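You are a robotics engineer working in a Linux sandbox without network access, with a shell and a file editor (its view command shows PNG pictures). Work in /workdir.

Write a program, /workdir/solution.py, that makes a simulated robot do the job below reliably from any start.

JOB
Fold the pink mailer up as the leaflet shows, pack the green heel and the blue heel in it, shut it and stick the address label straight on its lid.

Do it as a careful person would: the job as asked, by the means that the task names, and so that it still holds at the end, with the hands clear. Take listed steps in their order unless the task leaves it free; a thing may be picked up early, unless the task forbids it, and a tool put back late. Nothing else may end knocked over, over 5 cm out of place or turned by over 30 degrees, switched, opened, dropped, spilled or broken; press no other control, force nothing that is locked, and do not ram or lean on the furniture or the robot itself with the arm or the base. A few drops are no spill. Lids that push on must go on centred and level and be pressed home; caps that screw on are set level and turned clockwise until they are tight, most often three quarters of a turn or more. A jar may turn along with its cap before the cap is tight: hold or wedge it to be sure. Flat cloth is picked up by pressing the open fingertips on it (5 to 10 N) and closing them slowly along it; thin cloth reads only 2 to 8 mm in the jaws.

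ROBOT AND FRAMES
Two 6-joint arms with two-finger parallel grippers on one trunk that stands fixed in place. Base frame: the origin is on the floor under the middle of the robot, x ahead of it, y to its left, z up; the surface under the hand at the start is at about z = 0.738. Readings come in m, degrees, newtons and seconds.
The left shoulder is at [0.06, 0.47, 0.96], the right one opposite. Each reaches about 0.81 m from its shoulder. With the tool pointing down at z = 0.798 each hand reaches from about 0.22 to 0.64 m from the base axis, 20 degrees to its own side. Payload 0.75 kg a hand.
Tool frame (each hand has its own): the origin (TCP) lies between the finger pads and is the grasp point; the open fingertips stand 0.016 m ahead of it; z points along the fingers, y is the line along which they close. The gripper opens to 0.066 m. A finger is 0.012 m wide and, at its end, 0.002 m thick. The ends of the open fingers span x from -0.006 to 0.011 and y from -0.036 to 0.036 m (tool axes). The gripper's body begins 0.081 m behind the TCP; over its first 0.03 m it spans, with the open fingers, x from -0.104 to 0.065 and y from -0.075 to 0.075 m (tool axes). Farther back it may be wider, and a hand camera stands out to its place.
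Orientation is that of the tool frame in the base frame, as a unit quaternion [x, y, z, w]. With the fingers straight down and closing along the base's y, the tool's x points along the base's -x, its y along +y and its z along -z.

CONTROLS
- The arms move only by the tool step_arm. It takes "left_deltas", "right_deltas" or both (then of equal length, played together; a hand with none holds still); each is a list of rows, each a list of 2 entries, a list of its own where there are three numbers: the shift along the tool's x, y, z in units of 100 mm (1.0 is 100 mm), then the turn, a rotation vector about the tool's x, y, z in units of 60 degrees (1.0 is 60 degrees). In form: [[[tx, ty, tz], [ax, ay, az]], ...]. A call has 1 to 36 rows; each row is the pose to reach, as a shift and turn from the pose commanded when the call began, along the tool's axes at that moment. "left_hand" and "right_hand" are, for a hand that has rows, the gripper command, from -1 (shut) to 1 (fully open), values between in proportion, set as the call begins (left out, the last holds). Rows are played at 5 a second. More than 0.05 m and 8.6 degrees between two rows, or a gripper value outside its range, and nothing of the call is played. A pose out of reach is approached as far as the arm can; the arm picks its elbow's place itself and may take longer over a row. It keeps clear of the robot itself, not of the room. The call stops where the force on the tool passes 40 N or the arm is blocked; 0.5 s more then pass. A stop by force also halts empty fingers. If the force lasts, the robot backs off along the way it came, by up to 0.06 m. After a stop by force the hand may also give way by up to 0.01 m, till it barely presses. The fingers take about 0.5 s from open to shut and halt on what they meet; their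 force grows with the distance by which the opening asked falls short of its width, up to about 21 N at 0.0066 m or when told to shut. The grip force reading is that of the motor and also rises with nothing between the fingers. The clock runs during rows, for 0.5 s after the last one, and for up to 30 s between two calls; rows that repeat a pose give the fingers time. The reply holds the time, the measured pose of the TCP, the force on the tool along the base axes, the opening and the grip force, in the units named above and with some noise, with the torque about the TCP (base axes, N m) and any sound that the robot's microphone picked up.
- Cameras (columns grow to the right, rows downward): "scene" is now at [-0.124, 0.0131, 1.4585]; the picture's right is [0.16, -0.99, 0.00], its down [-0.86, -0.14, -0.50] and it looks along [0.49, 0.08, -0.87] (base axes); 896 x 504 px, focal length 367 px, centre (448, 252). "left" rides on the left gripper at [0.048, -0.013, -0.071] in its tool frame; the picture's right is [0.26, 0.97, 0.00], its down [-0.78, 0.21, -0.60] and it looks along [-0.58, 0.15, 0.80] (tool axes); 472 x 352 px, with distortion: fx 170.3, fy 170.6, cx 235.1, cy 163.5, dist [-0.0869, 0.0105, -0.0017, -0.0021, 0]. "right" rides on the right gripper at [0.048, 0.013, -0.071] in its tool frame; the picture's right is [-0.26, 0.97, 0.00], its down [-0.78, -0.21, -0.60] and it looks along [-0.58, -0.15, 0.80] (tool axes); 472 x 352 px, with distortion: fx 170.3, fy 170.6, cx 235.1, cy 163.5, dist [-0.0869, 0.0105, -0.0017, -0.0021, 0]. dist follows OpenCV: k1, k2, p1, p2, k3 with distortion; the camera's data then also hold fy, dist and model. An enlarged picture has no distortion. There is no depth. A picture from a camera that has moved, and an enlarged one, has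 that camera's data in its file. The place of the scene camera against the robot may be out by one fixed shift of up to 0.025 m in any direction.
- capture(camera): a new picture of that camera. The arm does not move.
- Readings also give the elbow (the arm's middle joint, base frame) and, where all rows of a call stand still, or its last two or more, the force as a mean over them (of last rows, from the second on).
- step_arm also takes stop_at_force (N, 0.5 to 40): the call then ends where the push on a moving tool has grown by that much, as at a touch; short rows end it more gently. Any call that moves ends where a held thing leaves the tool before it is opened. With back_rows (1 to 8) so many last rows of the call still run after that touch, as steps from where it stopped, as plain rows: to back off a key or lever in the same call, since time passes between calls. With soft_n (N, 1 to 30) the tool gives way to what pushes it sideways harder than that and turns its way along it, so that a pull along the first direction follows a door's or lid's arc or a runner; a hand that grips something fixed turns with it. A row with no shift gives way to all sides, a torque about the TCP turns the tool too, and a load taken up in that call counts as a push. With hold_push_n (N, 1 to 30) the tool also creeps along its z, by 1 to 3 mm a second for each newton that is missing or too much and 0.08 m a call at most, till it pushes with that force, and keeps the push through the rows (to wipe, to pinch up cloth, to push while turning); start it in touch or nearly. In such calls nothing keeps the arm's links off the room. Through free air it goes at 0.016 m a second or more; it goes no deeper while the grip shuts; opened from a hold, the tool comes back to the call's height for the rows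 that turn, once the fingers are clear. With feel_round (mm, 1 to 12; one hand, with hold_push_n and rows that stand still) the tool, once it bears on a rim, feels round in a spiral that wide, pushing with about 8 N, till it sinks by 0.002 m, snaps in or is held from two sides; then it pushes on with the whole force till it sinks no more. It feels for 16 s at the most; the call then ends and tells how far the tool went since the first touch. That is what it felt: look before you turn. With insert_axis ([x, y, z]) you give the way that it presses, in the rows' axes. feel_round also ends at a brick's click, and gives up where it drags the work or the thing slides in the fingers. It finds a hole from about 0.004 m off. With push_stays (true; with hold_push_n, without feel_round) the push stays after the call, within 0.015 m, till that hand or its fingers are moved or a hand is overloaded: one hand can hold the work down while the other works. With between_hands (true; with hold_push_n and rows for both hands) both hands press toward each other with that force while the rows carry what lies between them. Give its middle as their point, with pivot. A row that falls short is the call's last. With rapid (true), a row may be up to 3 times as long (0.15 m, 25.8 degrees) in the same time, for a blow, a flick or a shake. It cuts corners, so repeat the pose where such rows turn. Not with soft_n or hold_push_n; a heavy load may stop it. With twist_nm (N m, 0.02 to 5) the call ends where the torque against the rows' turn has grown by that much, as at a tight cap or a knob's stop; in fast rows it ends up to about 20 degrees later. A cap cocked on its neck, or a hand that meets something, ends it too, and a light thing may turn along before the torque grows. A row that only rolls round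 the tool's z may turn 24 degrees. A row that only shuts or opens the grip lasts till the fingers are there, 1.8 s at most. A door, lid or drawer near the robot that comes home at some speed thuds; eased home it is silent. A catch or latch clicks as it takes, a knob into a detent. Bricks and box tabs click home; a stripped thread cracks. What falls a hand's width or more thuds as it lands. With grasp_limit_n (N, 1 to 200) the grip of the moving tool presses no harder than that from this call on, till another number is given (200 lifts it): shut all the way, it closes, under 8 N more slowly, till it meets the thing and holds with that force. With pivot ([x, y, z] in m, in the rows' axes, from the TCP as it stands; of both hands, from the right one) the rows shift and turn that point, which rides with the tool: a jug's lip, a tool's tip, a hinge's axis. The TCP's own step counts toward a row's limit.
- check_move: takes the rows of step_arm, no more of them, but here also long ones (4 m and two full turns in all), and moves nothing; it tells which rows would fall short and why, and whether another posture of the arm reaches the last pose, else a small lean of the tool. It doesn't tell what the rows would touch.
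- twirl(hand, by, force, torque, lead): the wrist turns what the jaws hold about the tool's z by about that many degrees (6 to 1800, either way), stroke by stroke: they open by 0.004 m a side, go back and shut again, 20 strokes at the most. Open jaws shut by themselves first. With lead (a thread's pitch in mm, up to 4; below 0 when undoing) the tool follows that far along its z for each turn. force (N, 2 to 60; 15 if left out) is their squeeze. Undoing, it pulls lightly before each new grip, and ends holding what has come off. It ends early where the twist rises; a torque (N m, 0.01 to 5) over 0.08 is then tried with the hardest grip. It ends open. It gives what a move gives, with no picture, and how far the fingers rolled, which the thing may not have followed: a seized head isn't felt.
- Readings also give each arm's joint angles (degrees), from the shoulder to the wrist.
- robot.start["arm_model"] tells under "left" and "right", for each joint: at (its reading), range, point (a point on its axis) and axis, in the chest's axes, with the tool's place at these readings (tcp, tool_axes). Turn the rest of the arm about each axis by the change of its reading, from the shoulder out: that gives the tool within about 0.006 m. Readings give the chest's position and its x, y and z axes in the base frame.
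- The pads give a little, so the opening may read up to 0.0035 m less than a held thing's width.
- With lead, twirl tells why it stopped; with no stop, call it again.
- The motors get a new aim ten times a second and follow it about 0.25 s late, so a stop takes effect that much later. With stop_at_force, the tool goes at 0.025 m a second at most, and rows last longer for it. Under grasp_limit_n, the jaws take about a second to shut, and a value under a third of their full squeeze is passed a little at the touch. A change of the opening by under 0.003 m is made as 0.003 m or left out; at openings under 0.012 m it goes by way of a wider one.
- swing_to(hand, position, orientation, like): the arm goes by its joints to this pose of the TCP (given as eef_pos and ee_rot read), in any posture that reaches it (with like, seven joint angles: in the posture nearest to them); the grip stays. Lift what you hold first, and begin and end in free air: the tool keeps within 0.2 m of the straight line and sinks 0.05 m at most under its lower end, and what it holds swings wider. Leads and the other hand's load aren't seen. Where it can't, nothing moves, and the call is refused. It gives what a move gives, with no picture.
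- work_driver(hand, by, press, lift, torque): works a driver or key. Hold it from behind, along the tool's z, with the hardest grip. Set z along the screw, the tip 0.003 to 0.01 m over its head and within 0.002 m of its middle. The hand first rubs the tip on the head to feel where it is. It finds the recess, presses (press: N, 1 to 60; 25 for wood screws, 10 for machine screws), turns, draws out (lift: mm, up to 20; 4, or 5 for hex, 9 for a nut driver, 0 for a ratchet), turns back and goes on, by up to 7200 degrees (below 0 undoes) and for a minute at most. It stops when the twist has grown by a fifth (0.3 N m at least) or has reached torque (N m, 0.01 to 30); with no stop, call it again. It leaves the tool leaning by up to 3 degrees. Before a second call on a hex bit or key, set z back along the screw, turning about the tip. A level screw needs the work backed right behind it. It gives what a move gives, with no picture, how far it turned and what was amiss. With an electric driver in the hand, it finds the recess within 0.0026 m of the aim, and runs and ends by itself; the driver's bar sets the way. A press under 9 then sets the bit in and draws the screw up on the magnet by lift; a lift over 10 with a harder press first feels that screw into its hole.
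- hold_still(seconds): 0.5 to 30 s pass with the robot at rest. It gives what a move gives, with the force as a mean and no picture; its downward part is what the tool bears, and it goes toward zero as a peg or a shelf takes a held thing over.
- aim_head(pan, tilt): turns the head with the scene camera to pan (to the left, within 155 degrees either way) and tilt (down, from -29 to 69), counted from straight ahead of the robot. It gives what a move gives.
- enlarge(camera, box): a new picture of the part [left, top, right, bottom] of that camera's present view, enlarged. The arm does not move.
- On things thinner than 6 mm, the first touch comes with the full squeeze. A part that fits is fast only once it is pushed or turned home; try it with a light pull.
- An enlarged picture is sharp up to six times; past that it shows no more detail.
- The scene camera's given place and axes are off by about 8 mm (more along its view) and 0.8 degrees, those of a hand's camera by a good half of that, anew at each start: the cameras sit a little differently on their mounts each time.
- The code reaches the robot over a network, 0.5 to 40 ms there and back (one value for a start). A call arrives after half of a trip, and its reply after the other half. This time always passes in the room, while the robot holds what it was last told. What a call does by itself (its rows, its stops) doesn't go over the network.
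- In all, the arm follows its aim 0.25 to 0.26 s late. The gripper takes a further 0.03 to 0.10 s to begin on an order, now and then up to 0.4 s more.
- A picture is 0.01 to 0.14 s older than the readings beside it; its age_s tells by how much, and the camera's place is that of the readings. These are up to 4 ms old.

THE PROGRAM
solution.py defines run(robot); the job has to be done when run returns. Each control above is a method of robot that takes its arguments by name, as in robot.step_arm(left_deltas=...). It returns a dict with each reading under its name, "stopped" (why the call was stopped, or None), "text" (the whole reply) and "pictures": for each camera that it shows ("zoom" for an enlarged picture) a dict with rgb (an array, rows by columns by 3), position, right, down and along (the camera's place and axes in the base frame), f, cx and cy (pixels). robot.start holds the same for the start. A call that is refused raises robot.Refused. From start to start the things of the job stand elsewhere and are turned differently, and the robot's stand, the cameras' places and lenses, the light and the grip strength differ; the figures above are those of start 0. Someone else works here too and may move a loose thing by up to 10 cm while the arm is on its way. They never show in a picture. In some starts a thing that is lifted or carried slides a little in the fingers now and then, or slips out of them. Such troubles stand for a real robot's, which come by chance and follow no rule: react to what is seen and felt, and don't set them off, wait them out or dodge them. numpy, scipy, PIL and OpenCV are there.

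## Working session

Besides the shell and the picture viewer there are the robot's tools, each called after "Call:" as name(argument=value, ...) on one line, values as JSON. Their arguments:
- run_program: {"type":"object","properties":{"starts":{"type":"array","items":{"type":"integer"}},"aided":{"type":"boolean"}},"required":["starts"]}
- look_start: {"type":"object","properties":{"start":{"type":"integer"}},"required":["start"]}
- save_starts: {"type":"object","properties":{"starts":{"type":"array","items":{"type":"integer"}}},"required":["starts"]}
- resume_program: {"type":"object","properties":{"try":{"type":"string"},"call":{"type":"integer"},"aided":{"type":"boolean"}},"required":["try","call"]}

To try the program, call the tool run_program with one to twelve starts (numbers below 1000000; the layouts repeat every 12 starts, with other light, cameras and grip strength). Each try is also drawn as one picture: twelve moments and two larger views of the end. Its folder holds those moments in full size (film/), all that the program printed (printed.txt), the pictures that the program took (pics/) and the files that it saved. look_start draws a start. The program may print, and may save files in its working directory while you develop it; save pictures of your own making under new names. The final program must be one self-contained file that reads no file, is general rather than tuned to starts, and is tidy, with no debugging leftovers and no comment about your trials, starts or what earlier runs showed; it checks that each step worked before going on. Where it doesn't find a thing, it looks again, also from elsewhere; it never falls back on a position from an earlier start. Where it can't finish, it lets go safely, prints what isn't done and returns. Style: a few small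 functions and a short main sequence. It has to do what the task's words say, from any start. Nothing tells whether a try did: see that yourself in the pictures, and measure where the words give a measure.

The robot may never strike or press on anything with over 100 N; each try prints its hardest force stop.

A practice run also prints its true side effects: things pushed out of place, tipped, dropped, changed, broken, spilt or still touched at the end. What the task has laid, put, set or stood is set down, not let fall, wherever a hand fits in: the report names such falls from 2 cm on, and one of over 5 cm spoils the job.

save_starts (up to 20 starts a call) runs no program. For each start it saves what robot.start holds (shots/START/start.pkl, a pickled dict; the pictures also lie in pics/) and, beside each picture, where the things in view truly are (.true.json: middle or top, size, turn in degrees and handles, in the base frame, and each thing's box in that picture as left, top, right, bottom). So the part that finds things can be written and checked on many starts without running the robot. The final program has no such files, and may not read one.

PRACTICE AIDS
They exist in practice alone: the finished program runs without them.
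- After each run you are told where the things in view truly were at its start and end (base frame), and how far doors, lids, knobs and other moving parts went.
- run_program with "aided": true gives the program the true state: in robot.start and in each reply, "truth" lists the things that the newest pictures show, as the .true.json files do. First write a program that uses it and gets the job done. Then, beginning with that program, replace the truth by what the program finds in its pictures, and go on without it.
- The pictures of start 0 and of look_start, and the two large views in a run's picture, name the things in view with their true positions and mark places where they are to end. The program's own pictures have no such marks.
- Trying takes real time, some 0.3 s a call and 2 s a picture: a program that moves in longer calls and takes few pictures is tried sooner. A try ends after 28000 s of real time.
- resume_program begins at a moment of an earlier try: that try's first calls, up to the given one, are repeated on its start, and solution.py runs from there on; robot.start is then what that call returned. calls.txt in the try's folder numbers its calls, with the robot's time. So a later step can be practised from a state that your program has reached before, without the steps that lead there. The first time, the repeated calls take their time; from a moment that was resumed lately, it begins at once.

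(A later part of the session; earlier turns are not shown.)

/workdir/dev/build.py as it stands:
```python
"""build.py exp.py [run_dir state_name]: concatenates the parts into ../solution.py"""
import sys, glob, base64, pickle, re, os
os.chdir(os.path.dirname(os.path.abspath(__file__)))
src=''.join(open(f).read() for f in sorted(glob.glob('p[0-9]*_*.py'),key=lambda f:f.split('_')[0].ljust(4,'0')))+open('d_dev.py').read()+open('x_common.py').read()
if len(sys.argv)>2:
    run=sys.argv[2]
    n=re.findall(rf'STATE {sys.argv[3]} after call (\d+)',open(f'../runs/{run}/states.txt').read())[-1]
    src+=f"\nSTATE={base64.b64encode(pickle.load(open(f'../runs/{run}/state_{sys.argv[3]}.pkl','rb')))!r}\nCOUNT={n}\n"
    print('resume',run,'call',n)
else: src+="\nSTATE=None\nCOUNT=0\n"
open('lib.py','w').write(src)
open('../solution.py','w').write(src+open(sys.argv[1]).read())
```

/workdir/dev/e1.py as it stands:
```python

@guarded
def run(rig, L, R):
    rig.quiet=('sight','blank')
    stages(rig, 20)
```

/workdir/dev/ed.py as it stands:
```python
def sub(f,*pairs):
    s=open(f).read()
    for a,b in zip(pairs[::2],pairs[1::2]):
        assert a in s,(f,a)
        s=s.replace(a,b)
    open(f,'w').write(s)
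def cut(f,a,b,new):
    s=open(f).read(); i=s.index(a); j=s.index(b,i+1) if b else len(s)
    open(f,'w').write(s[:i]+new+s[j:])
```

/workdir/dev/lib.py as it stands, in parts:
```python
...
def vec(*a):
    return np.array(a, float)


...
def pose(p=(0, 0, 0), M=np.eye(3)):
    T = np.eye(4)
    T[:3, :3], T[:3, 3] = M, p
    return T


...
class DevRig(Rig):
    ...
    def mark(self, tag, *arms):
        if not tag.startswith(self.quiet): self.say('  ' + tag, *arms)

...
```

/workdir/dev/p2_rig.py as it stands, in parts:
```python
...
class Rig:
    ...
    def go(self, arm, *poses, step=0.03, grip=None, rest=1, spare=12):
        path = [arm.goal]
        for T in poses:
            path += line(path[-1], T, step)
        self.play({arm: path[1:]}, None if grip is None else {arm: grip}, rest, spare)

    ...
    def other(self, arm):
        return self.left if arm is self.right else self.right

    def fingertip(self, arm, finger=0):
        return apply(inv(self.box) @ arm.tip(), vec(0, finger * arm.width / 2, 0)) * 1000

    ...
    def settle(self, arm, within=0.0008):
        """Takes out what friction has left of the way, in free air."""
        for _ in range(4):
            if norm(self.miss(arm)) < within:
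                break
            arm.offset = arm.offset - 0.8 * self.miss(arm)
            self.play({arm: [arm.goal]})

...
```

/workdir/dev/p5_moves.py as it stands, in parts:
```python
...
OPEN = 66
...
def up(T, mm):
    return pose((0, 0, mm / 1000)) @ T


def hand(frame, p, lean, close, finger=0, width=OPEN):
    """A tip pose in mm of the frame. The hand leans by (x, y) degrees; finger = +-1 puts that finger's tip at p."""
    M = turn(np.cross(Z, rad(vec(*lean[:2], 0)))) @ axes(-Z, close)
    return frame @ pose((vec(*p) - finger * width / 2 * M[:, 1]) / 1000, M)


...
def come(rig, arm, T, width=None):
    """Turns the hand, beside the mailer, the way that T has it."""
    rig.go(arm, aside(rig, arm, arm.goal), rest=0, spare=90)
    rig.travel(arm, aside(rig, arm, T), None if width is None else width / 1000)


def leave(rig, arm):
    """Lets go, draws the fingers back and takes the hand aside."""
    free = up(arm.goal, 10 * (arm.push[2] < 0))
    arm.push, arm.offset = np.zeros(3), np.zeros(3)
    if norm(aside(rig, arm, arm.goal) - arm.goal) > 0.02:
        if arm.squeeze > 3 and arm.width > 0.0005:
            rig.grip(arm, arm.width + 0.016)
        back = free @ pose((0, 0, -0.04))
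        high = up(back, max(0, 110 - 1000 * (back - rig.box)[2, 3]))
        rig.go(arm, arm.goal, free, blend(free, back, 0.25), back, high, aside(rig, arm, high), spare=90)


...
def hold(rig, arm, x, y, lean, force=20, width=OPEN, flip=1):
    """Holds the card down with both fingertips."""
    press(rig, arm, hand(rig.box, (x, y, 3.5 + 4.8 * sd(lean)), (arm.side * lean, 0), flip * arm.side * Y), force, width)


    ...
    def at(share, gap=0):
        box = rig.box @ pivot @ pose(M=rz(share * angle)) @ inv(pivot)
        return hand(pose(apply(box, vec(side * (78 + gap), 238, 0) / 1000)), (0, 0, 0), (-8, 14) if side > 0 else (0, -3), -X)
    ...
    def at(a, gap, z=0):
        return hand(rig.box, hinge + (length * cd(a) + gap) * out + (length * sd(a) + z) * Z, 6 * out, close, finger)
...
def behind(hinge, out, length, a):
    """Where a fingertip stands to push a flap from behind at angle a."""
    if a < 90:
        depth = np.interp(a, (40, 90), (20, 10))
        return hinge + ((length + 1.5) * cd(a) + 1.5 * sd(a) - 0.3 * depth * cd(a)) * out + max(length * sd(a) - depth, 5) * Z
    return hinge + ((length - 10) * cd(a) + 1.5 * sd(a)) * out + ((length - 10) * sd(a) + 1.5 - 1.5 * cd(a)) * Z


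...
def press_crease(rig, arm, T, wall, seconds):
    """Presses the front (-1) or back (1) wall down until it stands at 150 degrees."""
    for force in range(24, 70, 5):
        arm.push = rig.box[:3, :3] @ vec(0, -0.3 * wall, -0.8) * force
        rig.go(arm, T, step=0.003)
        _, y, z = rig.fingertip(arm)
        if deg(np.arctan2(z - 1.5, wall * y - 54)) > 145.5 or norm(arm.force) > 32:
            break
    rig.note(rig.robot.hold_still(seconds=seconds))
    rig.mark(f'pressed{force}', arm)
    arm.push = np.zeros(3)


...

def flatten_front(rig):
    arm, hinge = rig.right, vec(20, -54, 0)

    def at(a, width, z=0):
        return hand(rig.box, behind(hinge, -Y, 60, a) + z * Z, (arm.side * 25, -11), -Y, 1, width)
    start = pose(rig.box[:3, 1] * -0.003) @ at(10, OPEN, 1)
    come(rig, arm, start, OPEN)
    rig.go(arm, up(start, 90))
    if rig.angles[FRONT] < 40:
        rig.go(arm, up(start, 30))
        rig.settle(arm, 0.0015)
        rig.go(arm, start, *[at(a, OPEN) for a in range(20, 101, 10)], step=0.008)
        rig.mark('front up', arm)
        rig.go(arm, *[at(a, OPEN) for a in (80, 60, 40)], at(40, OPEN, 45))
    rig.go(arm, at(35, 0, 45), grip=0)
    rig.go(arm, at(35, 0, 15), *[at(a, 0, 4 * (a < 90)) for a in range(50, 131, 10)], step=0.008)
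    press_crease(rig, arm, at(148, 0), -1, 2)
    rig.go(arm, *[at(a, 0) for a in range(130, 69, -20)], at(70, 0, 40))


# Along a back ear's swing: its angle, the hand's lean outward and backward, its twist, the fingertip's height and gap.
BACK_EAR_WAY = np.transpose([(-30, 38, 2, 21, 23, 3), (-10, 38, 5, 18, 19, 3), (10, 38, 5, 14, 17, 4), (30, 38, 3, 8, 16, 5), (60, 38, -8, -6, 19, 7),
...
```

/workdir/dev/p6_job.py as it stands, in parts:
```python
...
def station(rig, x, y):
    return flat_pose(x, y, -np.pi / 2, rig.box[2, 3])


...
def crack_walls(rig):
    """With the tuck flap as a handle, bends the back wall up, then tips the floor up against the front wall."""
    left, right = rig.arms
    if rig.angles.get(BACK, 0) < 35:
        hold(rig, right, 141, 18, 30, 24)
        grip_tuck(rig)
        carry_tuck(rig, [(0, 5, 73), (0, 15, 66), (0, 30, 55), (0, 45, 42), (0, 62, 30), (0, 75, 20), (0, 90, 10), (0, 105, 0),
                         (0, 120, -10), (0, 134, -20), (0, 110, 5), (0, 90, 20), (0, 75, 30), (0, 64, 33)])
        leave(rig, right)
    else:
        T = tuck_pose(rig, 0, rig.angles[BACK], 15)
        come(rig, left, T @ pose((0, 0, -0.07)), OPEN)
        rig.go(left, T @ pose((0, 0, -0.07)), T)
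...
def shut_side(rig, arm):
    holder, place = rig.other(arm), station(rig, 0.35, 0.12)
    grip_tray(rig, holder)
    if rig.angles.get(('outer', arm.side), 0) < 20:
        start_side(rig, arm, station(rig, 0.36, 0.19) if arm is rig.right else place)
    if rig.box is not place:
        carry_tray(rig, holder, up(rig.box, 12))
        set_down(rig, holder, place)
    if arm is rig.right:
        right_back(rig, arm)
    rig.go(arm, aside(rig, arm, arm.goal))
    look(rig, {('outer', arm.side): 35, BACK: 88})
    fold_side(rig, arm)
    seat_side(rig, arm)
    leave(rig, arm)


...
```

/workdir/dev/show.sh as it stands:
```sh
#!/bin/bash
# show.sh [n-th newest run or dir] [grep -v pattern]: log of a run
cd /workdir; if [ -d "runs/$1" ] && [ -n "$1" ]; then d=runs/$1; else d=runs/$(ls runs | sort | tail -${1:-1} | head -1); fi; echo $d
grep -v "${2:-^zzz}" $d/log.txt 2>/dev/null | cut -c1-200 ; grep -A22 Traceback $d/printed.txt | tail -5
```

```bash
cd /workdir/dev; ./show.sh 085_start11 | tail -70; cat dry.py clash.py ed.py t3.py
```

```text
  swivel | l (2,250,1) m(11,2,1) F(8,7,3) w0.0 g16.5 |  | off -15.1 -6.9 14.0
   ~ box moved -9.3 -3.4 8.6 call 86 l(-45,245,1)
  swivel | l (-45,245,1) m(8,2,1) F(7,9,2) w0.0 g16.5 |  | off -23.3 -12.4 22.6
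   ~ box moved -9.9 -2.6 9.0 call 87 l(-95,236,1)
  swivel | l (-95,236,1) m(0,3,1) F(4,10,2) w0.0 g17.0 |  | off -31.4 -18.6 31.6
 look s5 0s cover 0.78 moved -3.5 -8.5 -0.5 err 1.0 0.0 0.2 
   ~ box moved 24.2 -8.1 -0.5 call 99 l(27,61,2)
  leg | l (27,61,2) m(1,-2,-2) F(-8,-2,12) w65.1 g0.2 |  | off 23.4 -8.3 -0.8
   ~ box moved 22.8 -4.4 -0.0 call 102 l(51,57,1)
  leg | l (51,57,1) m(-1,0,-2) F(-9,-2,16) w64.4 g0.1 |  | off 46.5 -13.1 -0.9
   ~ box moved 25.8 -5.3 -0.4 call 103 l(78,50,2)
  leg | l (78,50,2) m(0,0,-2) F(-9,-2,16) w64.4 g0.1 |  | off 72.2 -18.8 -1.3
 look s6 0s cover 0.80 moved -5.0 0.5 -1.0 err 0.8 0.2 0.3 
== 2 placing the mailer ok, call 105, t 172
  landed3 | l (14,247,3) m(-2,0,0) F(-3,-5,5) w65.8 g0.0 |  | off -1.0 0.2 -0.2
  edge | l (14,251,11) m(-2,8,7) F(-3,17,-2) w44.2 g10.7 | r (27,123,6) m(1,-3,0) F(3,-14,27) w66.0 g0.1 | T9 | off -0.2 -1.5 0.4
  arc6 | l (13,252,23) m(-3,9,14) F(0,20,2) w34.7 g10.2 | T24 | off 0.1 -1.6 0.6
  arc12 | l (13,252,31) m(-3,11,16) F(0,21,5) w26.0 g8.7 | T33 | off 0.1 -1.7 0.7
  arc18 | l (13,251,39) m(-3,11,19) F(1,24,9) w13.3 g6.8 | T46 | off 0.1 -1.7 0.7
 look s7 0s cover 0.84 moved -2.5 0.5 0.3 err -0.4 0.8 -0.0 T17
== 3 lifting the tuck flap ok, call 135, t 225
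   ! right hand out of reach, approached as far as the arm can: row 1 (row 1: the arm would meet the robot's body; short by 0.004 m and 0.0 degrees)
creasing the walls: a pose was out of reach
   ~ box moved 8.6 -1.9 0.5 call 146 r(201,16,134)
 look s8 0s cover 0.84 moved 8.0 -2.0 0.5 err 0.5 0.4 0.2 F18 B0
   ! right hand out of reach, approached as far as the arm can: row 1 (row 1: the arm would meet the robot's body; short by 0.01 m and 1.0 degrees)
creasing the walls: a pose was out of reach
 look s9 0s cover 0.84 moved -0.4 0.0 0.0 err 0.1 0.4 0.2 F18 B0
  pinch | l (48,228,37) m(-2,1,6) F(-10,-12,3) w2.1 g21.0 | T77 | off -2.1 -1.1 0.2
  carry | l (52,123,187) m(2,-1,4) F(-6,-6,-3) w2.1 g20.9 | B62 L3 T30 | off -2.0 -0.3 -0.0 t1
   ~ box moved -48.6 111.0 0.7 call 186 l(50,134,183)
  carry | l (50,134,183) m(0,-1,5) F(-7,-9,-1) w2.1 g20.6 | B59 L3 T30 | off -4.3 1.4 -0.2 t1
 look s10 0s cover 0.82 moved -4.5 1.0 -0.2 err -0.2 -0.4 -0.0 B56 T42/30
  carry | l (50,60,238) m(0,-1,3) F(-6,-6,-2) w2.1 g20.8 | F20 B61 T23 ro2 | off -0.1 -1.7 -0.5 t20
   ~ box moved 0.2 19.3 -0.7 call 199 l(51,125,189)
  carry | l (51,125,189) m(1,2,9) F(-6,-5,3) w2.1 g21.1 | F20 B65 L3 T39 | off -0.5 18.3 -1.1
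 look s11 0s cover 0.80 moved -0.5 17.5 -0.5 err -0.0 -0.8 0.6 F24
   ~ box moved 4.4 -8.8 1.8 call 202 l(53,100,188)
 look s12 0s cover 0.81 moved -1.0 5.0 0.0 err -0.3 2.6 -0.5 F20 T47/40
 look s13 0s cover 0.83 moved -0.5 5.0 0.2 err 0.2 2.6 -0.2 F20
 look s14 0s cover 0.77 moved 0.0 -1.5 -0.5 err 0.3 -0.8 0.4 F24/20 B56 T23/10
== 4 creasing the walls ok, call 210, t 340
  pressed34 | l (0,11,29) m(0,-1,0) F(3,11,7) w0.0 g15.8 | F20 B148 lbe-26 rbe-26 | off -1.4 -1.1 0.2
 look s15 0s cover 0.85 moved -4.5 -1.0 0.8 err -1.1 -1.0 0.4 B80 T26/9 lbe-12 rbe-6
== 5 the back wall ok, call 233, t 380
  ear35 | l (-122,11,15) m(-1,3,0) F(-1,7,-4) w56.1 g0.5 | lbe32 rbe-10 | off 0.8 0.6 -0.2
  ear95 | l (-82,-10,20) m(0,1,0) F(0,4,-4) w55.9 g0.1 | rbe-10 | off 0.8 0.6 -0.2
  ear140 | l (-51,-2,21) m(0,-1,-1) F(-4,-4,3) w55.7 g0.0 | F20 B75 lbe130 rbe-10 | off 0.8 0.7 -0.3
  ear175 | l (-38,21,23) m(1,-1,0) F(-3,-4,2) w55.7 g0.1 | F20 B68 lbe155 rbe-10 | off 0.8 0.7 -0.3
 look s16 0s cover 0.81 moved 0.0 2.5 -0.5 err 0.2 0.5 -0.1 B70 lbe83
== 6 the left back ear ok, call 260, t 431
  ear35 | r (125,11,12) m(3,2,-3) F(-7,6,-4) w56.1 g0.6 | lbe79 rbe29 | off -0.2 -0.7 -0.0
  ear95 | r (81,-10,19) m(-1,1,0) F(6,-3,4) w55.9 g0.2 | lbe79 rbe94 | off -0.2 -0.7 -0.0
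  ear140 | r (52,1,24) m(0,1,1) F(8,-4,2) w55.9 g0.1 | F20 B73 lbe79 rbe131 | off -0.5 -0.7 -0.0
  ear175 | r (37,21,25) m(-2,-1,2) F(9,-4,3) w55.7 g0.1 | F20 B67 lbe79 rbe156 | off -0.5 -0.7 -0.0
 look s17 0s cover 0.80 moved -0.5 0.0 0.0 err -0.3 0.8 -0.1 B70 rbe86/80
== 7 the right back ear ok, call 286, t 487
  front up | r (21,-13,58) m(-1,1,1) F(-4,1,3) w65.8 g0.0 | F15 B67 lbe79 rbe80 | off 0.0 -0.8 0.0
   ! right hand out of reach, approached as far as the arm can: row 4 (row 4: the arm would meet the robot's body; short by 0.006 m and 0.0 degrees)
the front wall: a pose was out of reach
 look s18 0s cover 0.79 moved -1.5 -1.0 0.3 err 0.1 0.8 0.0 F18 lfe-2 rfe2 rbe88/80
  front up | r (22,-12,53) m(1,3,-4) F(-3,2,2) w65.8 g0.1 | F15 B67 lbe79 rbe80 | off -0.3 -0.8 -0.0
  pressed24 | r (36,-2,4) m(16,11,-25) F(-2,0,12) w0.0 g16.2 | F15 B67 lbe79 rbe80 | off -0.3 -0.8 -0.0
 look s19 0s cover 0.80 moved 0.0 1.0 0.0 err 0.1 1.7 0.1 F16 lfe-2 rfe3 rbe88/80
  front up | r (22,-16,54) m(0,-2,-3) F(-1,-1,1) w66.0 g0.0 | F15 B67 lbe79 rbe80 | off -0.3 -1.7 -0.1
   ! right hand out of reach, approached as far as the arm can: row 3 (row 3: the arm would meet the robot's body; short by 0.005 m and 0.0 degrees)
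the front wall: a pose was out of reach
 look s20 0s cover 0.80 moved -2.0 -2.0 0.2 err 0.4 0.3 -0.0 F18 lfe-0 rfe2 rbe88/80
FAILED the front wall
  failed s21 | l (-200,-3,140) m(-2,-3,-10) F(0,-1,-4) w65.8 g0.1 | r (200,-106,154) m(-2,1,4) F(-6,3,-1) w0.0 g14.4 | lbe79 rbe80 | off -0.4 -0.3 0.0
"""dry.py [dx dy dyaw]: runs solution.py on a kinematic stand-in, to catch reach, clearance and coding errors."""
import sys, os, pickle, inspect, numpy as np, importlib.util
sys.path.insert(0,'/workdir/dev'); import clash
os.makedirs('/tmp/dry',exist_ok=True); os.chdir('/tmp/dry'); os.system('rm -f /tmp/dry/*')
spec=importlib.util.spec_from_file_location('sol','/workdir/solution.py'); S=importlib.util.module_from_spec(spec); sys.modules['sol']=S; spec.loader.exec_module(S)
OFF=[float(a) for a in sys.argv[1:4]] or [0,0,0]
worst={}
FEED=[S.inv(S.flat_pose(x,y,S.rad(a),0)) for x,y,a in [(0.539, -0.195, -77.0), (0.425, -0.22, -77.0), (0.418, -0.128, -87.0), (0.428, -0.192, -121.0), (0.427, -0.138, -90.0), (0.353, -0.206, -87.0), (0.41, -0.137, -108.0), (0.493, -0.153, -60.0), (0.438, -0.143, -79.0)]]
def stack(): 
    f=inspect.currentframe(); out=[]
    while f: out.append(f.f_code.co_name); f=f.f_back
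    return [n for n in out if n not in ('stack','check','run','play','go','<module>','stages','attempt','press','hold','<lambda>')]
class Fake:
    Refused=KeyboardInterrupt
    start=pickle.load(open('/workdir/shots/3/start.pkl','rb'))
    rows=0
    def attach(self,rig): self.rig=rig
    def reply(self):
        r={'stopped':None,'text':''}
        for a in self.rig.arms:
            T=S.fk(a.side,a.aim); n=a.name
            r.update({n+'_eef_pos':T[:3,3],n+'_ee_rot':S.Rotation.from_matrix(T[:3,:3]).as_quat(),n+'_joint angles':np.insert(S.deg(a.aim),2,0),n+'_width':a.width,n+'_ft_force':-a.push*1.5,n+'_grip_force':getattr(a,'fg',0)})
        return r
    def check(self,routes,grips):
        rig=self.rig; st=stack(); free=bool({'come','leave','travel'}&set(st))
        def note(a,what,g):
            k=(rig.stage,'<'.join(st[:3]),a.name[0],what); worst[k]=min(worst.get(k,(99,'')),(g,S.ints(S.apply(S.inv(rig.box),T[:3,3])*1000)))
        def pts(a,i):
            r=routes.get(a,[a.aim]); T=a.tip(r[min(i,len(r)-1)]); w=1000*(grips or {}).get(a,a.width)
            return T,w,np.vstack([P[::3] for P in clash.gripper(a.side,w).values()])@T[:3,:3].T+T[:3,3]*1000
        from scipy.spatial import cKDTree
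        for a,r in routes.items():
            for i in range(len(r)):
                if i and i<len(r)-1 and abs(r[i]-last).max()<.03: continue
                last=r[i]; T,w,P=pts(a,i); z=rig.box[2,3]*1000
                note(a,'plate',np.hypot(np.maximum(P[:,0]-175,0),np.maximum(P[:,2]-833,0)).min()-15)
                if 'peel_label' not in st: note(a,'feeder',min(np.max([*(abs(S.apply(F,P/1000)[:,:2]*1000-(0,48))-60).T,P[:,2]-z-77],0).min() for F in FEED))
                note(a,'leaflet',np.max([560+.68*(P[:,2]-z)-P[:,0],P[:,2]-z-260],0).min())
                note(a,'hand',cKDTree(P).query(pts(rig.other(a),i)[2],distance_upper_bound=40)[0].min()-15)
                if free and ('leave' not in st or T[2,3]*1000-z>95):
                    for s in clash.gaps(S.inv(rig.box)@T,a.side,w,rig.angles,10).split('; '):
                        if s and 'floor' not in s: note(a,s.split()[0],float(s.split()[1].split('@')[0]))
    def step_arm(self,**k):
        for a in self.rig.arms:
            if a.name+'_hand' in k:
                w=(k[a.name+'_hand']+1)*.033; st=stack()
                a.width=max(w,.045 if 'take_heel' in st else .05 if 'prise' in st else .0064 if 'fold_front_ear' in st else .009 if 'fold_side' in st else .0023 if 'pinch' in st else 0); a.fg=20*(w<a.width)
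        self.rows+=3+max(len(v) for n,v in k.items() if 'deltas' in n); return self.reply()
    def __getattr__(self,k): return lambda **kw: self.reply()
    def enlarge(self,**k): return {'pictures':{'zoom':self.start['pictures']['scene']},'text':''}
f=Fake()
S.heels_in=lambda view,colour,table:[S.flat_pose(*{'green':(.36,.5),'blue':(.52,.43)}[colour],.3,table)]
S.labels_in=lambda view,z:iter([S.flat_pose(.43,-.19,-1.5,z)])
S.packed=lambda *a:True
S.label_on_lid=lambda rig,h=0:S.label_place(rig)
def track(self,view,box,angles,doubtful):
    return (S.shifted(box,OFF) if abs(S.yaw_of(box)+np.pi/2)<1e-6 else box),angles,1
S.DevRig.track=track
try: S.run(f)
finally:
    print('s',f.rows/5); os.system("grep -v '^  \\|^==%s' log.txt"%('' if os.environ.get('J') else '\\|^#'))
    by={}
    for k,(g,at) in worst.items():
        if g<6: by.setdefault(k[:3],[]).append(f'{k[3]} {g:.0f}{at}')
    for k,v in by.items(): print(*k,*v)
"""Offline clearance of the gripper from the mailer's panels (mm)."""
from lib import *
from builtins import print
def boxpts(lo,hi,s=5):
    return np.stack(np.meshgrid(*[np.linspace(a,b,int((b-a)/s)+2) for a,b in zip(lo,hi)]),-1).reshape(-1,3)
import functools
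def gripper(side,w): return gripper_(side,round(w))
@functools.cache
def gripper_(side,w):
    parts={}
    for f in (1,-1):
        P=[]
        for d in np.r_[0:62:2.,65:98:4]:
            h=4.8+min(d,60)*.364; a=w/2+d*.087; b=w/2+2+min(d,60)*.445
            P.append(boxpts((-h,a,-d),(h,b,-d),3))
        P.append(boxpts((-37,w/2+6,-97),(30,w/2+26,-78)))
        parts[f'f{f:+d}']=np.vstack(P)*(1,f,1)
    r=boxpts((-27,-75,-125),(20,75,-97)); r[:,0]=-3.5+(r[:,0]+3.5)*np.interp(abs(r[:,1]),(30,75),(1.42,.92))
    parts['rail']=r; parts['body']=boxpts((-34,-30,-230),(27,30,-125),8)
    parts['cam']=boxpts((39,side*14.5-11,-106),(62,side*14.5+11,-83))
    parts['block']=np.vstack([boxpts((-108,-22,-140),(-62,22,-105)),boxpts((-62,-10,-150),(-30,10,-125))])
    return parts
def gaps(T,side,w,angles,below=6):
    """T: tip pose in the mailer's frame (m)."""
    out=[]; places=folded(angles)
    for pn,P in gripper(side,w).items():
        P=P@T[:3,:3].T+T[:3,3]*1000
        if P[:,2].min()<below+3: out.append(f'{pn}/floor {P[:,2].min()-3:.0f}')
        for name,(_,_,_,C) in PANELS.items():
            if apply(places[name],C)[:,2].max()<2: continue
            Q=apply(inv(places[name]),P); C=cv2.convexHull(C[:,:2].astype(np.float32))[:,0].astype(float)
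            E=np.roll(C,-1,0)-C; N=E[:,::-1]*(1,-1)/norm(E,axis=1,keepdims=True); N*=np.sign(((C-C.mean(0))*N).sum(1))[:,None]
            inpl=((Q[:,None,:2]-C)*N).sum(2).max(1); d=np.hypot(np.maximum(inpl,0),np.maximum(abs(Q[:,2]-1.5)-1.5,0)); k=d.argmin(); g=d[k]
            h=Q[inpl<0,2]-1.5
            if g<2.5 and len(h) and h.max()>-1.5 and h.min()<1.5:
                g=-min(h.max()+1.5,1.5-h.min(),-inpl[abs(Q[:,2]-1.5)<4].min())
                k=np.flatnonzero(inpl<0)[h.argmax() if h.max()<-h.min() else h.argmin()]
            if g<below: out.append(f"{pn}/{name[0].replace(' ','')}{'l r'[name[1]+1].strip()} {g:.0f}@z{P[k,2]:.0f}")
    return '; '.join(out)
def sub(f,*pairs):
    s=open(f).read()
    for a,b in zip(pairs[::2],pairs[1::2]):
        assert a in s,(f,a)
        s=s.replace(a,b)
    open(f,'w').write(s)
def cut(f,a,b,new):
    s=open(f).read(); i=s.index(a); j=s.index(b,i+1) if b else len(s)
    open(f,'w').write(s[:i]+new+s[j:])
from lib import *
from builtins import print
class Fake:
    Refused=KeyError; start=pickle.load(open('/workdir/shots/3/start.pkl','rb'))
    def attach(s,r): pass
rig=DevRig(Counted(Fake())); rig.load(); L,R=rig.arms
for a in rig.arms: a.error*=0
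```

```bash
cd /workdir; grep -h "out of reach" runs/*/log.txt runs/*/printed.txt 2>/dev/null | grep -v "a pose was" | cut -c1-220 | sort | uniq | head -20; grep -h "^   !" runs/*/log.txt | sed 's/[0-9.]\+/N/g' | sort | uniq -c | sort -rn | head -20
```

```text
   ! left hand out of reach, approached as far as the arm can: row 1 (row 1: joint 6 at its end (1 is at the shoulder); short by 0.004 m and 5.0 degrees)
   ! left hand out of reach, approached as far as the arm can: row 2 (row 2: the arm would meet the robot's body; short by 0.003 m and 0.0 degrees)
   ! left hand out of reach, approached as far as the arm can: row 8 (row 8: the arm can't take that pose from this posture; short by 0.024 m and 3.0 degre
   ! left hand out of reach, approached as far as the arm can: row 8 (row 8: the arm would meet the robot's body; short by 0.004 m and 2.0 degrees)
   ! right hand out of reach, approached as far as the arm can: row 1 (row 1: the arm would meet the robot's body; short by 0.003 m and 0.0 degrees)
   ! right hand out of reach, approached as far as the arm can: row 1 (row 1: the arm would meet the robot's body; short by 0.004 m and 0.0 degrees)
   ! right hand out of reach, approached as far as the arm can: row 1 (row 1: the arm would meet the robot's body; short by 0.004 m and 1.0 degrees)
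   ! right hand out of reach, approached as far as the arm can: row 1 (row 1: the arm would meet the robot's body; short by 0.007 m and 1.0 degrees)
   ! right hand out of reach, approached as far as the arm can: row 1 (row 1: the arm would meet the robot's body; short by 0.01 m and 1.0 degrees)
   ! right hand out of reach, approached as far as the arm can: row 1 (row 1: the arm would meet the robot's body; short by 0.013 m and 1.0 degrees)
   ! right hand out of reach, approached as far as the arm can: row 3 (row 3: the arm would meet the robot's body; short by 0.003 m and 0.0 degrees)
   ! right hand out of reach, approached as far as the arm can: row 3 (row 3: the arm would meet the robot's body; short by 0.005 m and 0.0 degrees)
   ! right hand out of reach, approached as far as the arm can: row 3 (row 3: the arm would meet the robot's body; short by 0.01 m and 0.0 degrees)
   ! right hand out of reach, approached as far as the arm can: row 3 (row 3: the arm would meet the robot's body; short by 0.015 m and 0.0 degrees)
   ! right hand out of reach, approached as far as the arm can: row 4 (row 4: the arm would meet the robot's body; short by 0.006 m and 0.0 degrees)
     11    ! right hand out of reach, approached as far as the arm can: row N (row N: the arm would meet the robot's body; short by N m and N degrees)
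      9    ! stops so far: N, the hardest at N N
      7    ! stopped in row N (right hand): the force on the tool passed its limit at N N (the readings are from after the stop); the commanded pose is now the me
      4    ! heard: click, click
      2    ! stops so far: N
      2    ! stopped in row N (right hand): the held thing left the tool; the commanded pose is now the measured one
      2    ! stopped in row N (left hand): the force on the tool passed its limit at N N (the readings are from after the stop); the commanded pose is now the mea
      2    ! left hand out of reach, approached as far as the arm can: row N (row N: the arm would meet the robot's body; short by N m and N degrees)
      1    ! stopped in row N (right hand): the arm was blocked; the commanded pose is now the measured one
      1    ! stopped in row N (right hand): the arm was blocked (hand on something outside); the commanded pose is now the measured one
      1    ! stopped in row N (left hand): the held thing left the tool; the commanded pose is now the measured one
      1    ! left hand out of reach, approached as far as the arm can: row N (row N: the arm can't take that pose from this posture; short by N m and N degre
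      1    ! left hand out of reach, approached as far as the arm can: row N (row N: joint N at its end (N is at the shoulder); short by N m and N degrees)
```

```bash
cd /workdir/dev; python3 build.py e1.py 085_start11 3; J=1 python3 dry.py 2>&1 | cut -c1-170
```

```text
resume 085_start11 call 105
# lifting the tuck flap l q3>40 |q4|<3 q5 56..89 q6 25..123 q2<62
# lifting the tuck flap r q3>63 |q4|<44 q5 33..94 q6 105..171 q2<58
# creasing the walls l q3>25 |q4|<33 q5 59..93 q6 105..171 q2<66
# creasing the walls r q3>68 |q4|<54 q5 18..46 q6 101..145 q2<54
# the back wall l q3>44 |q4|<12 q5 62..84 q6 99..122 q2<51
# the back wall r q3>75 |q4|<23 q5 39..59 q6 130..136 q2<48
# the left back ear l q3>104 |q4|<157 q5 29..69 q6 -26..100 q2<33
# the left back ear r q3>75 |q4|<15 q5 44..59 q6 132..136 q2<48
# the right back ear l q3>125 |q4|<51 q5 28..55 q6 49..79 q2<24
# the right back ear r q3>22 |q4|<49 q5 10..76 q6 -147..134 q2<66
# the front wall l q3>125 |q4|<38 q5 28..55 q6 62..79 q2<24
# the front wall r q3>35 |q4|<38 q5 25..55 q6 -64..-15 q2<66
# the right front ear l q3>125 |q4|<38 q5 28..55 q6 62..79 q2<24
# the right front ear r q3>29 |q4|<24 q5 28..76 q6 -56..-26 q2<66
# the left front ear l q3>125 |q4|<77 q5 20..55 q6 31..109 q2<24
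# the left front ear r q3>75 |q4|<15 q5 44..59 q6 -37..136 q2<48
# the right side l q3>123 |q4|<40 q5 20..50 q6 82..122 q2<21
# the right side r q3>22 |q4|<35 q5 32..87 q6 -154..129 q2<66
# the left side l q3>106 |q4|<34 q5 27..56 q6 -171..91 q2<32
# the left side r q3>43 |q4|<2 q5 66..86 q6 -125..-84 q2<60
# packing the green heel l q3>93 |q4|<13 q5 31..81 q6 -123..102 q2<39
# packing the blue heel l q3>97 |q4|<13 q5 31..81 q6 -158..102 q2<36
# the lid's wings l q3>104 |q4|<117 q5 20..81 q6 -91..171 q2<27
# the lid's wings r q3>42 |q4|<93 q5 46..73 q6 -125..148 q2<52
# shutting the lid l q3>78 |q4|<78 q5 64..82 q6 77..142 q2<48
# shutting the lid r q3>51 |q4|<31 q5 41..68 q6 123..156 q2<52
# placing the mailer l q3>72 |q4|<35 q5 55..82 q6 24..77 q2<42
# placing the mailer r q3>101 |q4|<20 q5 52..58 q6 126..128 q2<11
# the label l q3>93 |q4|<53 q5 29..61 q6 -113..24 q2<36
# the label r q3>100 |q4|<60 q5 -57..83 q6 -117..124 q2<43
s 811.6
3 prise<lift_tuck l hand -15(16,243,3)
3 land<prise<lift_tuck l hand -12(16,246,8)
3 prise<lift_tuck r hand -15(26,126,6)
3 leave l hand 5(16,247,49)
4 crack_walls r plate -7(141,18,12)
4 leave<crack_walls r plate -7(141,18,6)
7 fold_back_ear<turn_back_ear r feeder -5(142,49,40)
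8 flatten_front<raise_front r plate -15(20,-100,29)
11 start_side<shut_side r feeder -3(197,-6,-20)
11 fold_side<shut_side r hand -7(85,-15,15)
11 seat_side<shut_side r hand 1(85,-15,26)
12 start_side<shut_side l hand 2(-40,-6,127)
12 fold_side<shut_side l hand -13(-85,-15,15)
12 seat_side<shut_side l hand 5(-85,-15,38)
15 both<tuck_wings r plate 0(73,-17,79)
15 leave<tuck_wings r plate -14(89,-49,103)
15 leave<tuck_wings l plate -15(-79,-64,110)
18 leave<stick_label r plate 4(85,-70,109)
```

```bash
cd /workdir/dev
python3 - <<'E'
from ed import *
sub('p5_moves.py',
"free = up(arm.goal, 10 * (arm.push[2] < 0))","free = up(arm.goal, 10 * (arm.goal[2, 2] < -0.7))",
"""        return hand(rig.box, behind(hinge, -Y, 60, a) + z * Z, (arm.side * 25, -11), -Y, 1, width)
    start = pose(rig.box[:3, 1] * -0.003) @ at(10, OPEN, 1)
""","""        p = behind(hinge, -Y, 60, a) + (0, y, z)
        return hand(rig.box, p, (25, np.interp(p[1] + width / 2, (-100, -50), (14, -11))), -Y, 1, width)
    start = at(10, OPEN, 1, -11)
""","def at(a, width, z=0):","def at(a, width, z=0, y=0):")
sub('p6_job.py',"hold(rig, right, 141, 18, 30, 24)","hold(rig, right, 141, 36, 30, 24, 30)",
"holder, place = rig.other(arm), station(rig, 0.35, 0.12)","holder, place = rig.other(arm), station(rig, *((0.35, 0.12) if arm is rig.right else (0.395, 0.1)))")
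E
python3 build.py e1.py 085_start11 3; J=1 python3 dry.py 2>&1 | cut -c1-170 | grep -v "^# .*\(ear\|back\|tuck flap\|creas\)"
```

```text
resume 085_start11 call 105
# the front wall l q3>125 |q4|<38 q5 28..55 q6 62..79 q2<24
# the front wall r q3>33 |q4|<38 q5 25..68 q6 -64..-22 q2<66
# the right side l q3>123 |q4|<40 q5 20..50 q6 82..122 q2<21
# the right side r q3>22 |q4|<35 q5 32..89 q6 -154..129 q2<66
# the left side l q3>94 |q4|<35 q5 33..61 q6 -171..91 q2<38
# the left side r q3>39 |q4|<2 q5 68..88 q6 -131..-84 q2<62
# packing the green heel l q3>80 |q4|<11 q5 35..81 q6 -127..102 q2<45
# packing the blue heel l q3>93 |q4|<11 q5 35..81 q6 -158..102 q2<39
# the lid's wings l q3>91 |q4|<123 q5 19..81 q6 -88..171 q2<30
# the lid's wings r q3>36 |q4|<100 q5 42..76 q6 -131..143 q2<54
# shutting the lid l q3>58 |q4|<90 q5 57..86 q6 82..140 q2<58
# shutting the lid r q3>46 |q4|<31 q5 42..71 q6 118..149 q2<54
# the label l q3>85 |q4|<55 q5 28..86 q6 -115..82 q2<35
# the label r q3>98 |q4|<63 q5 -57..83 q6 -120..120 q2<44
s 797.2
3 prise<lift_tuck l hand -15(16,243,3)
3 land<prise<lift_tuck l hand -12(16,246,8)
3 prise<lift_tuck r hand -15(26,126,6)
3 leave l hand 5(16,247,49)
7 fold_back_ear<turn_back_ear r feeder -5(142,49,40)
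11 start_side<shut_side r feeder -3(197,-6,-20)
11 fold_side<shut_side r hand -7(85,-15,15)
11 seat_side<shut_side r hand 1(85,-15,26)
12 start_side<shut_side l hand 2(-40,-6,127)
12 fold_side<shut_side l hand -13(-85,-15,15)
12 seat_side<shut_side l hand 6(-85,-15,26)
18 leave<stick_label r plate -1(85,-70,109)
```

```bash
cd /workdir/dev; python3 - <<'E'
from ed import *
cut('p5_moves.py',"def flatten_front","# Along a back ear",'''def flatten_front(rig):
    arm, hinge = rig.right, vec(20, -54, 0)

    def at(a, y=0, z=0):
        return hand(rig.box, behind(hinge, -Y, 60, a) + (0, y, z), (25, np.interp(a + y, (0, 30), (0, -11))), -Y, 1)
    come(rig, arm, at(10, -11, 90), OPEN)
    rig.go(arm, at(10, -11, 90), at(10, -11, 30))
    rig.settle(arm, 0.0015)
    rig.go(arm, at(10, -11, 2), *map(at, range(15, 131, 10)), step=0.008)
    rig.mark('front up', arm)
    press_crease(rig, arm, at(148), -1, 2)
    rig.go(arm, *map(at, range(130, 69, -20)), at(70, 0, 40))


''')
sub('p5_moves.py',"_, y, z = rig.fingertip(arm)\n","_, y, z = rig.fingertip(arm, 1)\n")
E
python3 build.py e1.py 085_start11 8; python3 dry.py 2>&1 | cut -c1-170 | grep "^8"
```

```text
resume 085_start11 call 286
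```

Call:
resume_program(try="085_start11", call=286, aided=true)

```text
start 11: the program ran to its end; ended at 1046 s after 285 calls; force stops 1, the hardest at 40 N; side effects: none; picture: runs/086_start11/film.png
truly, at the start (base frame, m): pink mailer middle [0.337, 0.186, 0.733], turned -118.0 degrees; green heel middle [0.36, 0.471, 0.741], turned 0.0 degrees; pink mailer inside top [0.34, 0.184, 0.735], turned -118.0 degrees; blue heel middle [0.436, 0.503, 0.741], turned 100.0 degrees; address label middle [0.438, -0.143, 0.807], turned -79.0 degrees; pink mailer right wall top middle [0.264, 0.052, 0.733], turned to 0.0 degrees (shut 90.0, open 0.0); pink mailer right outer wall middle [0.28, 0.081, 0.733], turned to -0.0 degrees (shut 90.0, open 0.0); pink mailer right inner wall middle [0.249, 0.022, 0.733], turned to 0.0 degrees (shut 90.0, open 0.0); pink mailer right back ear middle [0.358, 0.051, 0.733], turned to 0.0 degrees (shut 90.0, open 0.0); pink mailer right front ear middle [0.212, 0.13, 0.733], turned to -0.0 degrees (shut 90.0, open 0.0); pink mailer back wall middle [0.411, 0.146, 0.733], turned to -0.0 degrees (shut 90.0, open 0.0); pink mailer right lid wing middle [0.437, 0.019, 0.733], turned to 0.0 degrees (shut 90.0, open 0.0); pink mailer front wall middle [0.262, 0.226, 0.733], turned to 0.0 degrees (shut 90.0, open 0.0); pink mailer lid middle [0.484, 0.107, 0.733], turned to -0.0 degrees (shut 90.0, open 0.0); pink mailer left front ear middle [0.315, 0.321, 0.733], turned to -0.0 degrees (shut 90.0, open 0.0); pink mailer left inner wall middle [0.425, 0.35, 0.733], turned to 0.0 degrees (shut 90.0, open 0.0)
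truly, at the end (base frame, m): pink mailer middle [0.423, 0.095, 0.733], turned -31.0 degrees; green heel middle [0.465, 0.056, 0.744], turned -125.0 degrees; pink mailer inside top [0.425, 0.099, 0.735], turned -31.0 degrees; blue heel middle [0.414, 0.089, 0.744], turned 56.0 degrees; address label middle [0.438, -0.143, 0.807], turned -79.0 degrees; pink mailer left lid wing middle [0.355, 0.159, 0.837], turned to 50.2 degrees (shut 90.0, open 0.0); pink mailer left wall top middle [0.35, 0.139, 0.794], turned to 89.8 degrees (shut 90.0, open 0.0); pink mailer left outer wall middle [0.347, 0.141, 0.764], turned to 89.5 degrees (shut 90.0, open 0.0); pink mailer left inner wall middle [0.353, 0.137, 0.764], turned to 89.5 degrees (shut 90.0, open 0.0); pink mailer lid middle [0.442, 0.126, 0.843], turned to 21.5 degrees (shut 90.0, open 0.0); pink mailer left front ear middle [0.335, 0.113, 0.762], turned to 89.5 degrees (shut 90.0, open 0.0); pink mailer tuck flap middle [0.419, 0.088, 0.882], turned to 91.1 degrees (shut 90.0, open 0.0); label feeder middle [0.486, -0.134, 0.769], turned -79.0 degrees; pink mailer back wall middle [0.451, 0.142, 0.764], turned to 89.6 degrees (shut 90.0, open 0.0); pink mailer right lid wing middle [0.511, 0.065, 0.837], turned to 51.5 degrees (shut 90.0, open 0.0); pink mailer right wall top middle [0.496, 0.051, 0.795], turned to 84.6 degrees (shut 90.0, open 0.0)
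truly, parts that move: pink mailer right wall top turns from 90 (shut) to 0 (open) degrees: 0 at the start, -0.3 to 88 on the way, 84.6 at the end; pink mailer right outer wall turns from 90 (shut) to 0 (open) degrees: -0 at the start, -0.7 to 90.4 on the way, 89.6 at the end; pink mailer right inner wall turns from 90 (shut) to 0 (open) degrees: 0 at the start, 0 to 111.4 on the way, 94.7 at the end; pink mailer right back ear turns from 90 (shut) to 0 (open) degrees: 0 at the start, -26.2 to 156.1 on the way, 89.5 at the end; pink mailer right front ear turns from 90 (shut) to 0 (open) degrees: -0 at the start, -18.7 to 172 on the way, 89.5 at the end; pink mailer back wall turns from 90 (shut) to 0 (open) degrees: -0 at the start, -0 to 147.5 on the way, 89.6 at the end; pink mailer right lid wing turns from 90 (shut) to 0 (open) degrees: 0 at the start, -0.5 to 95.6 on the way, 51.5 at the end; pink mailer front wall turns from 90 (shut) to 0 (open) degrees: 0 at the start, -0.1 to 145.2 on the way, 90.6 at the end
```

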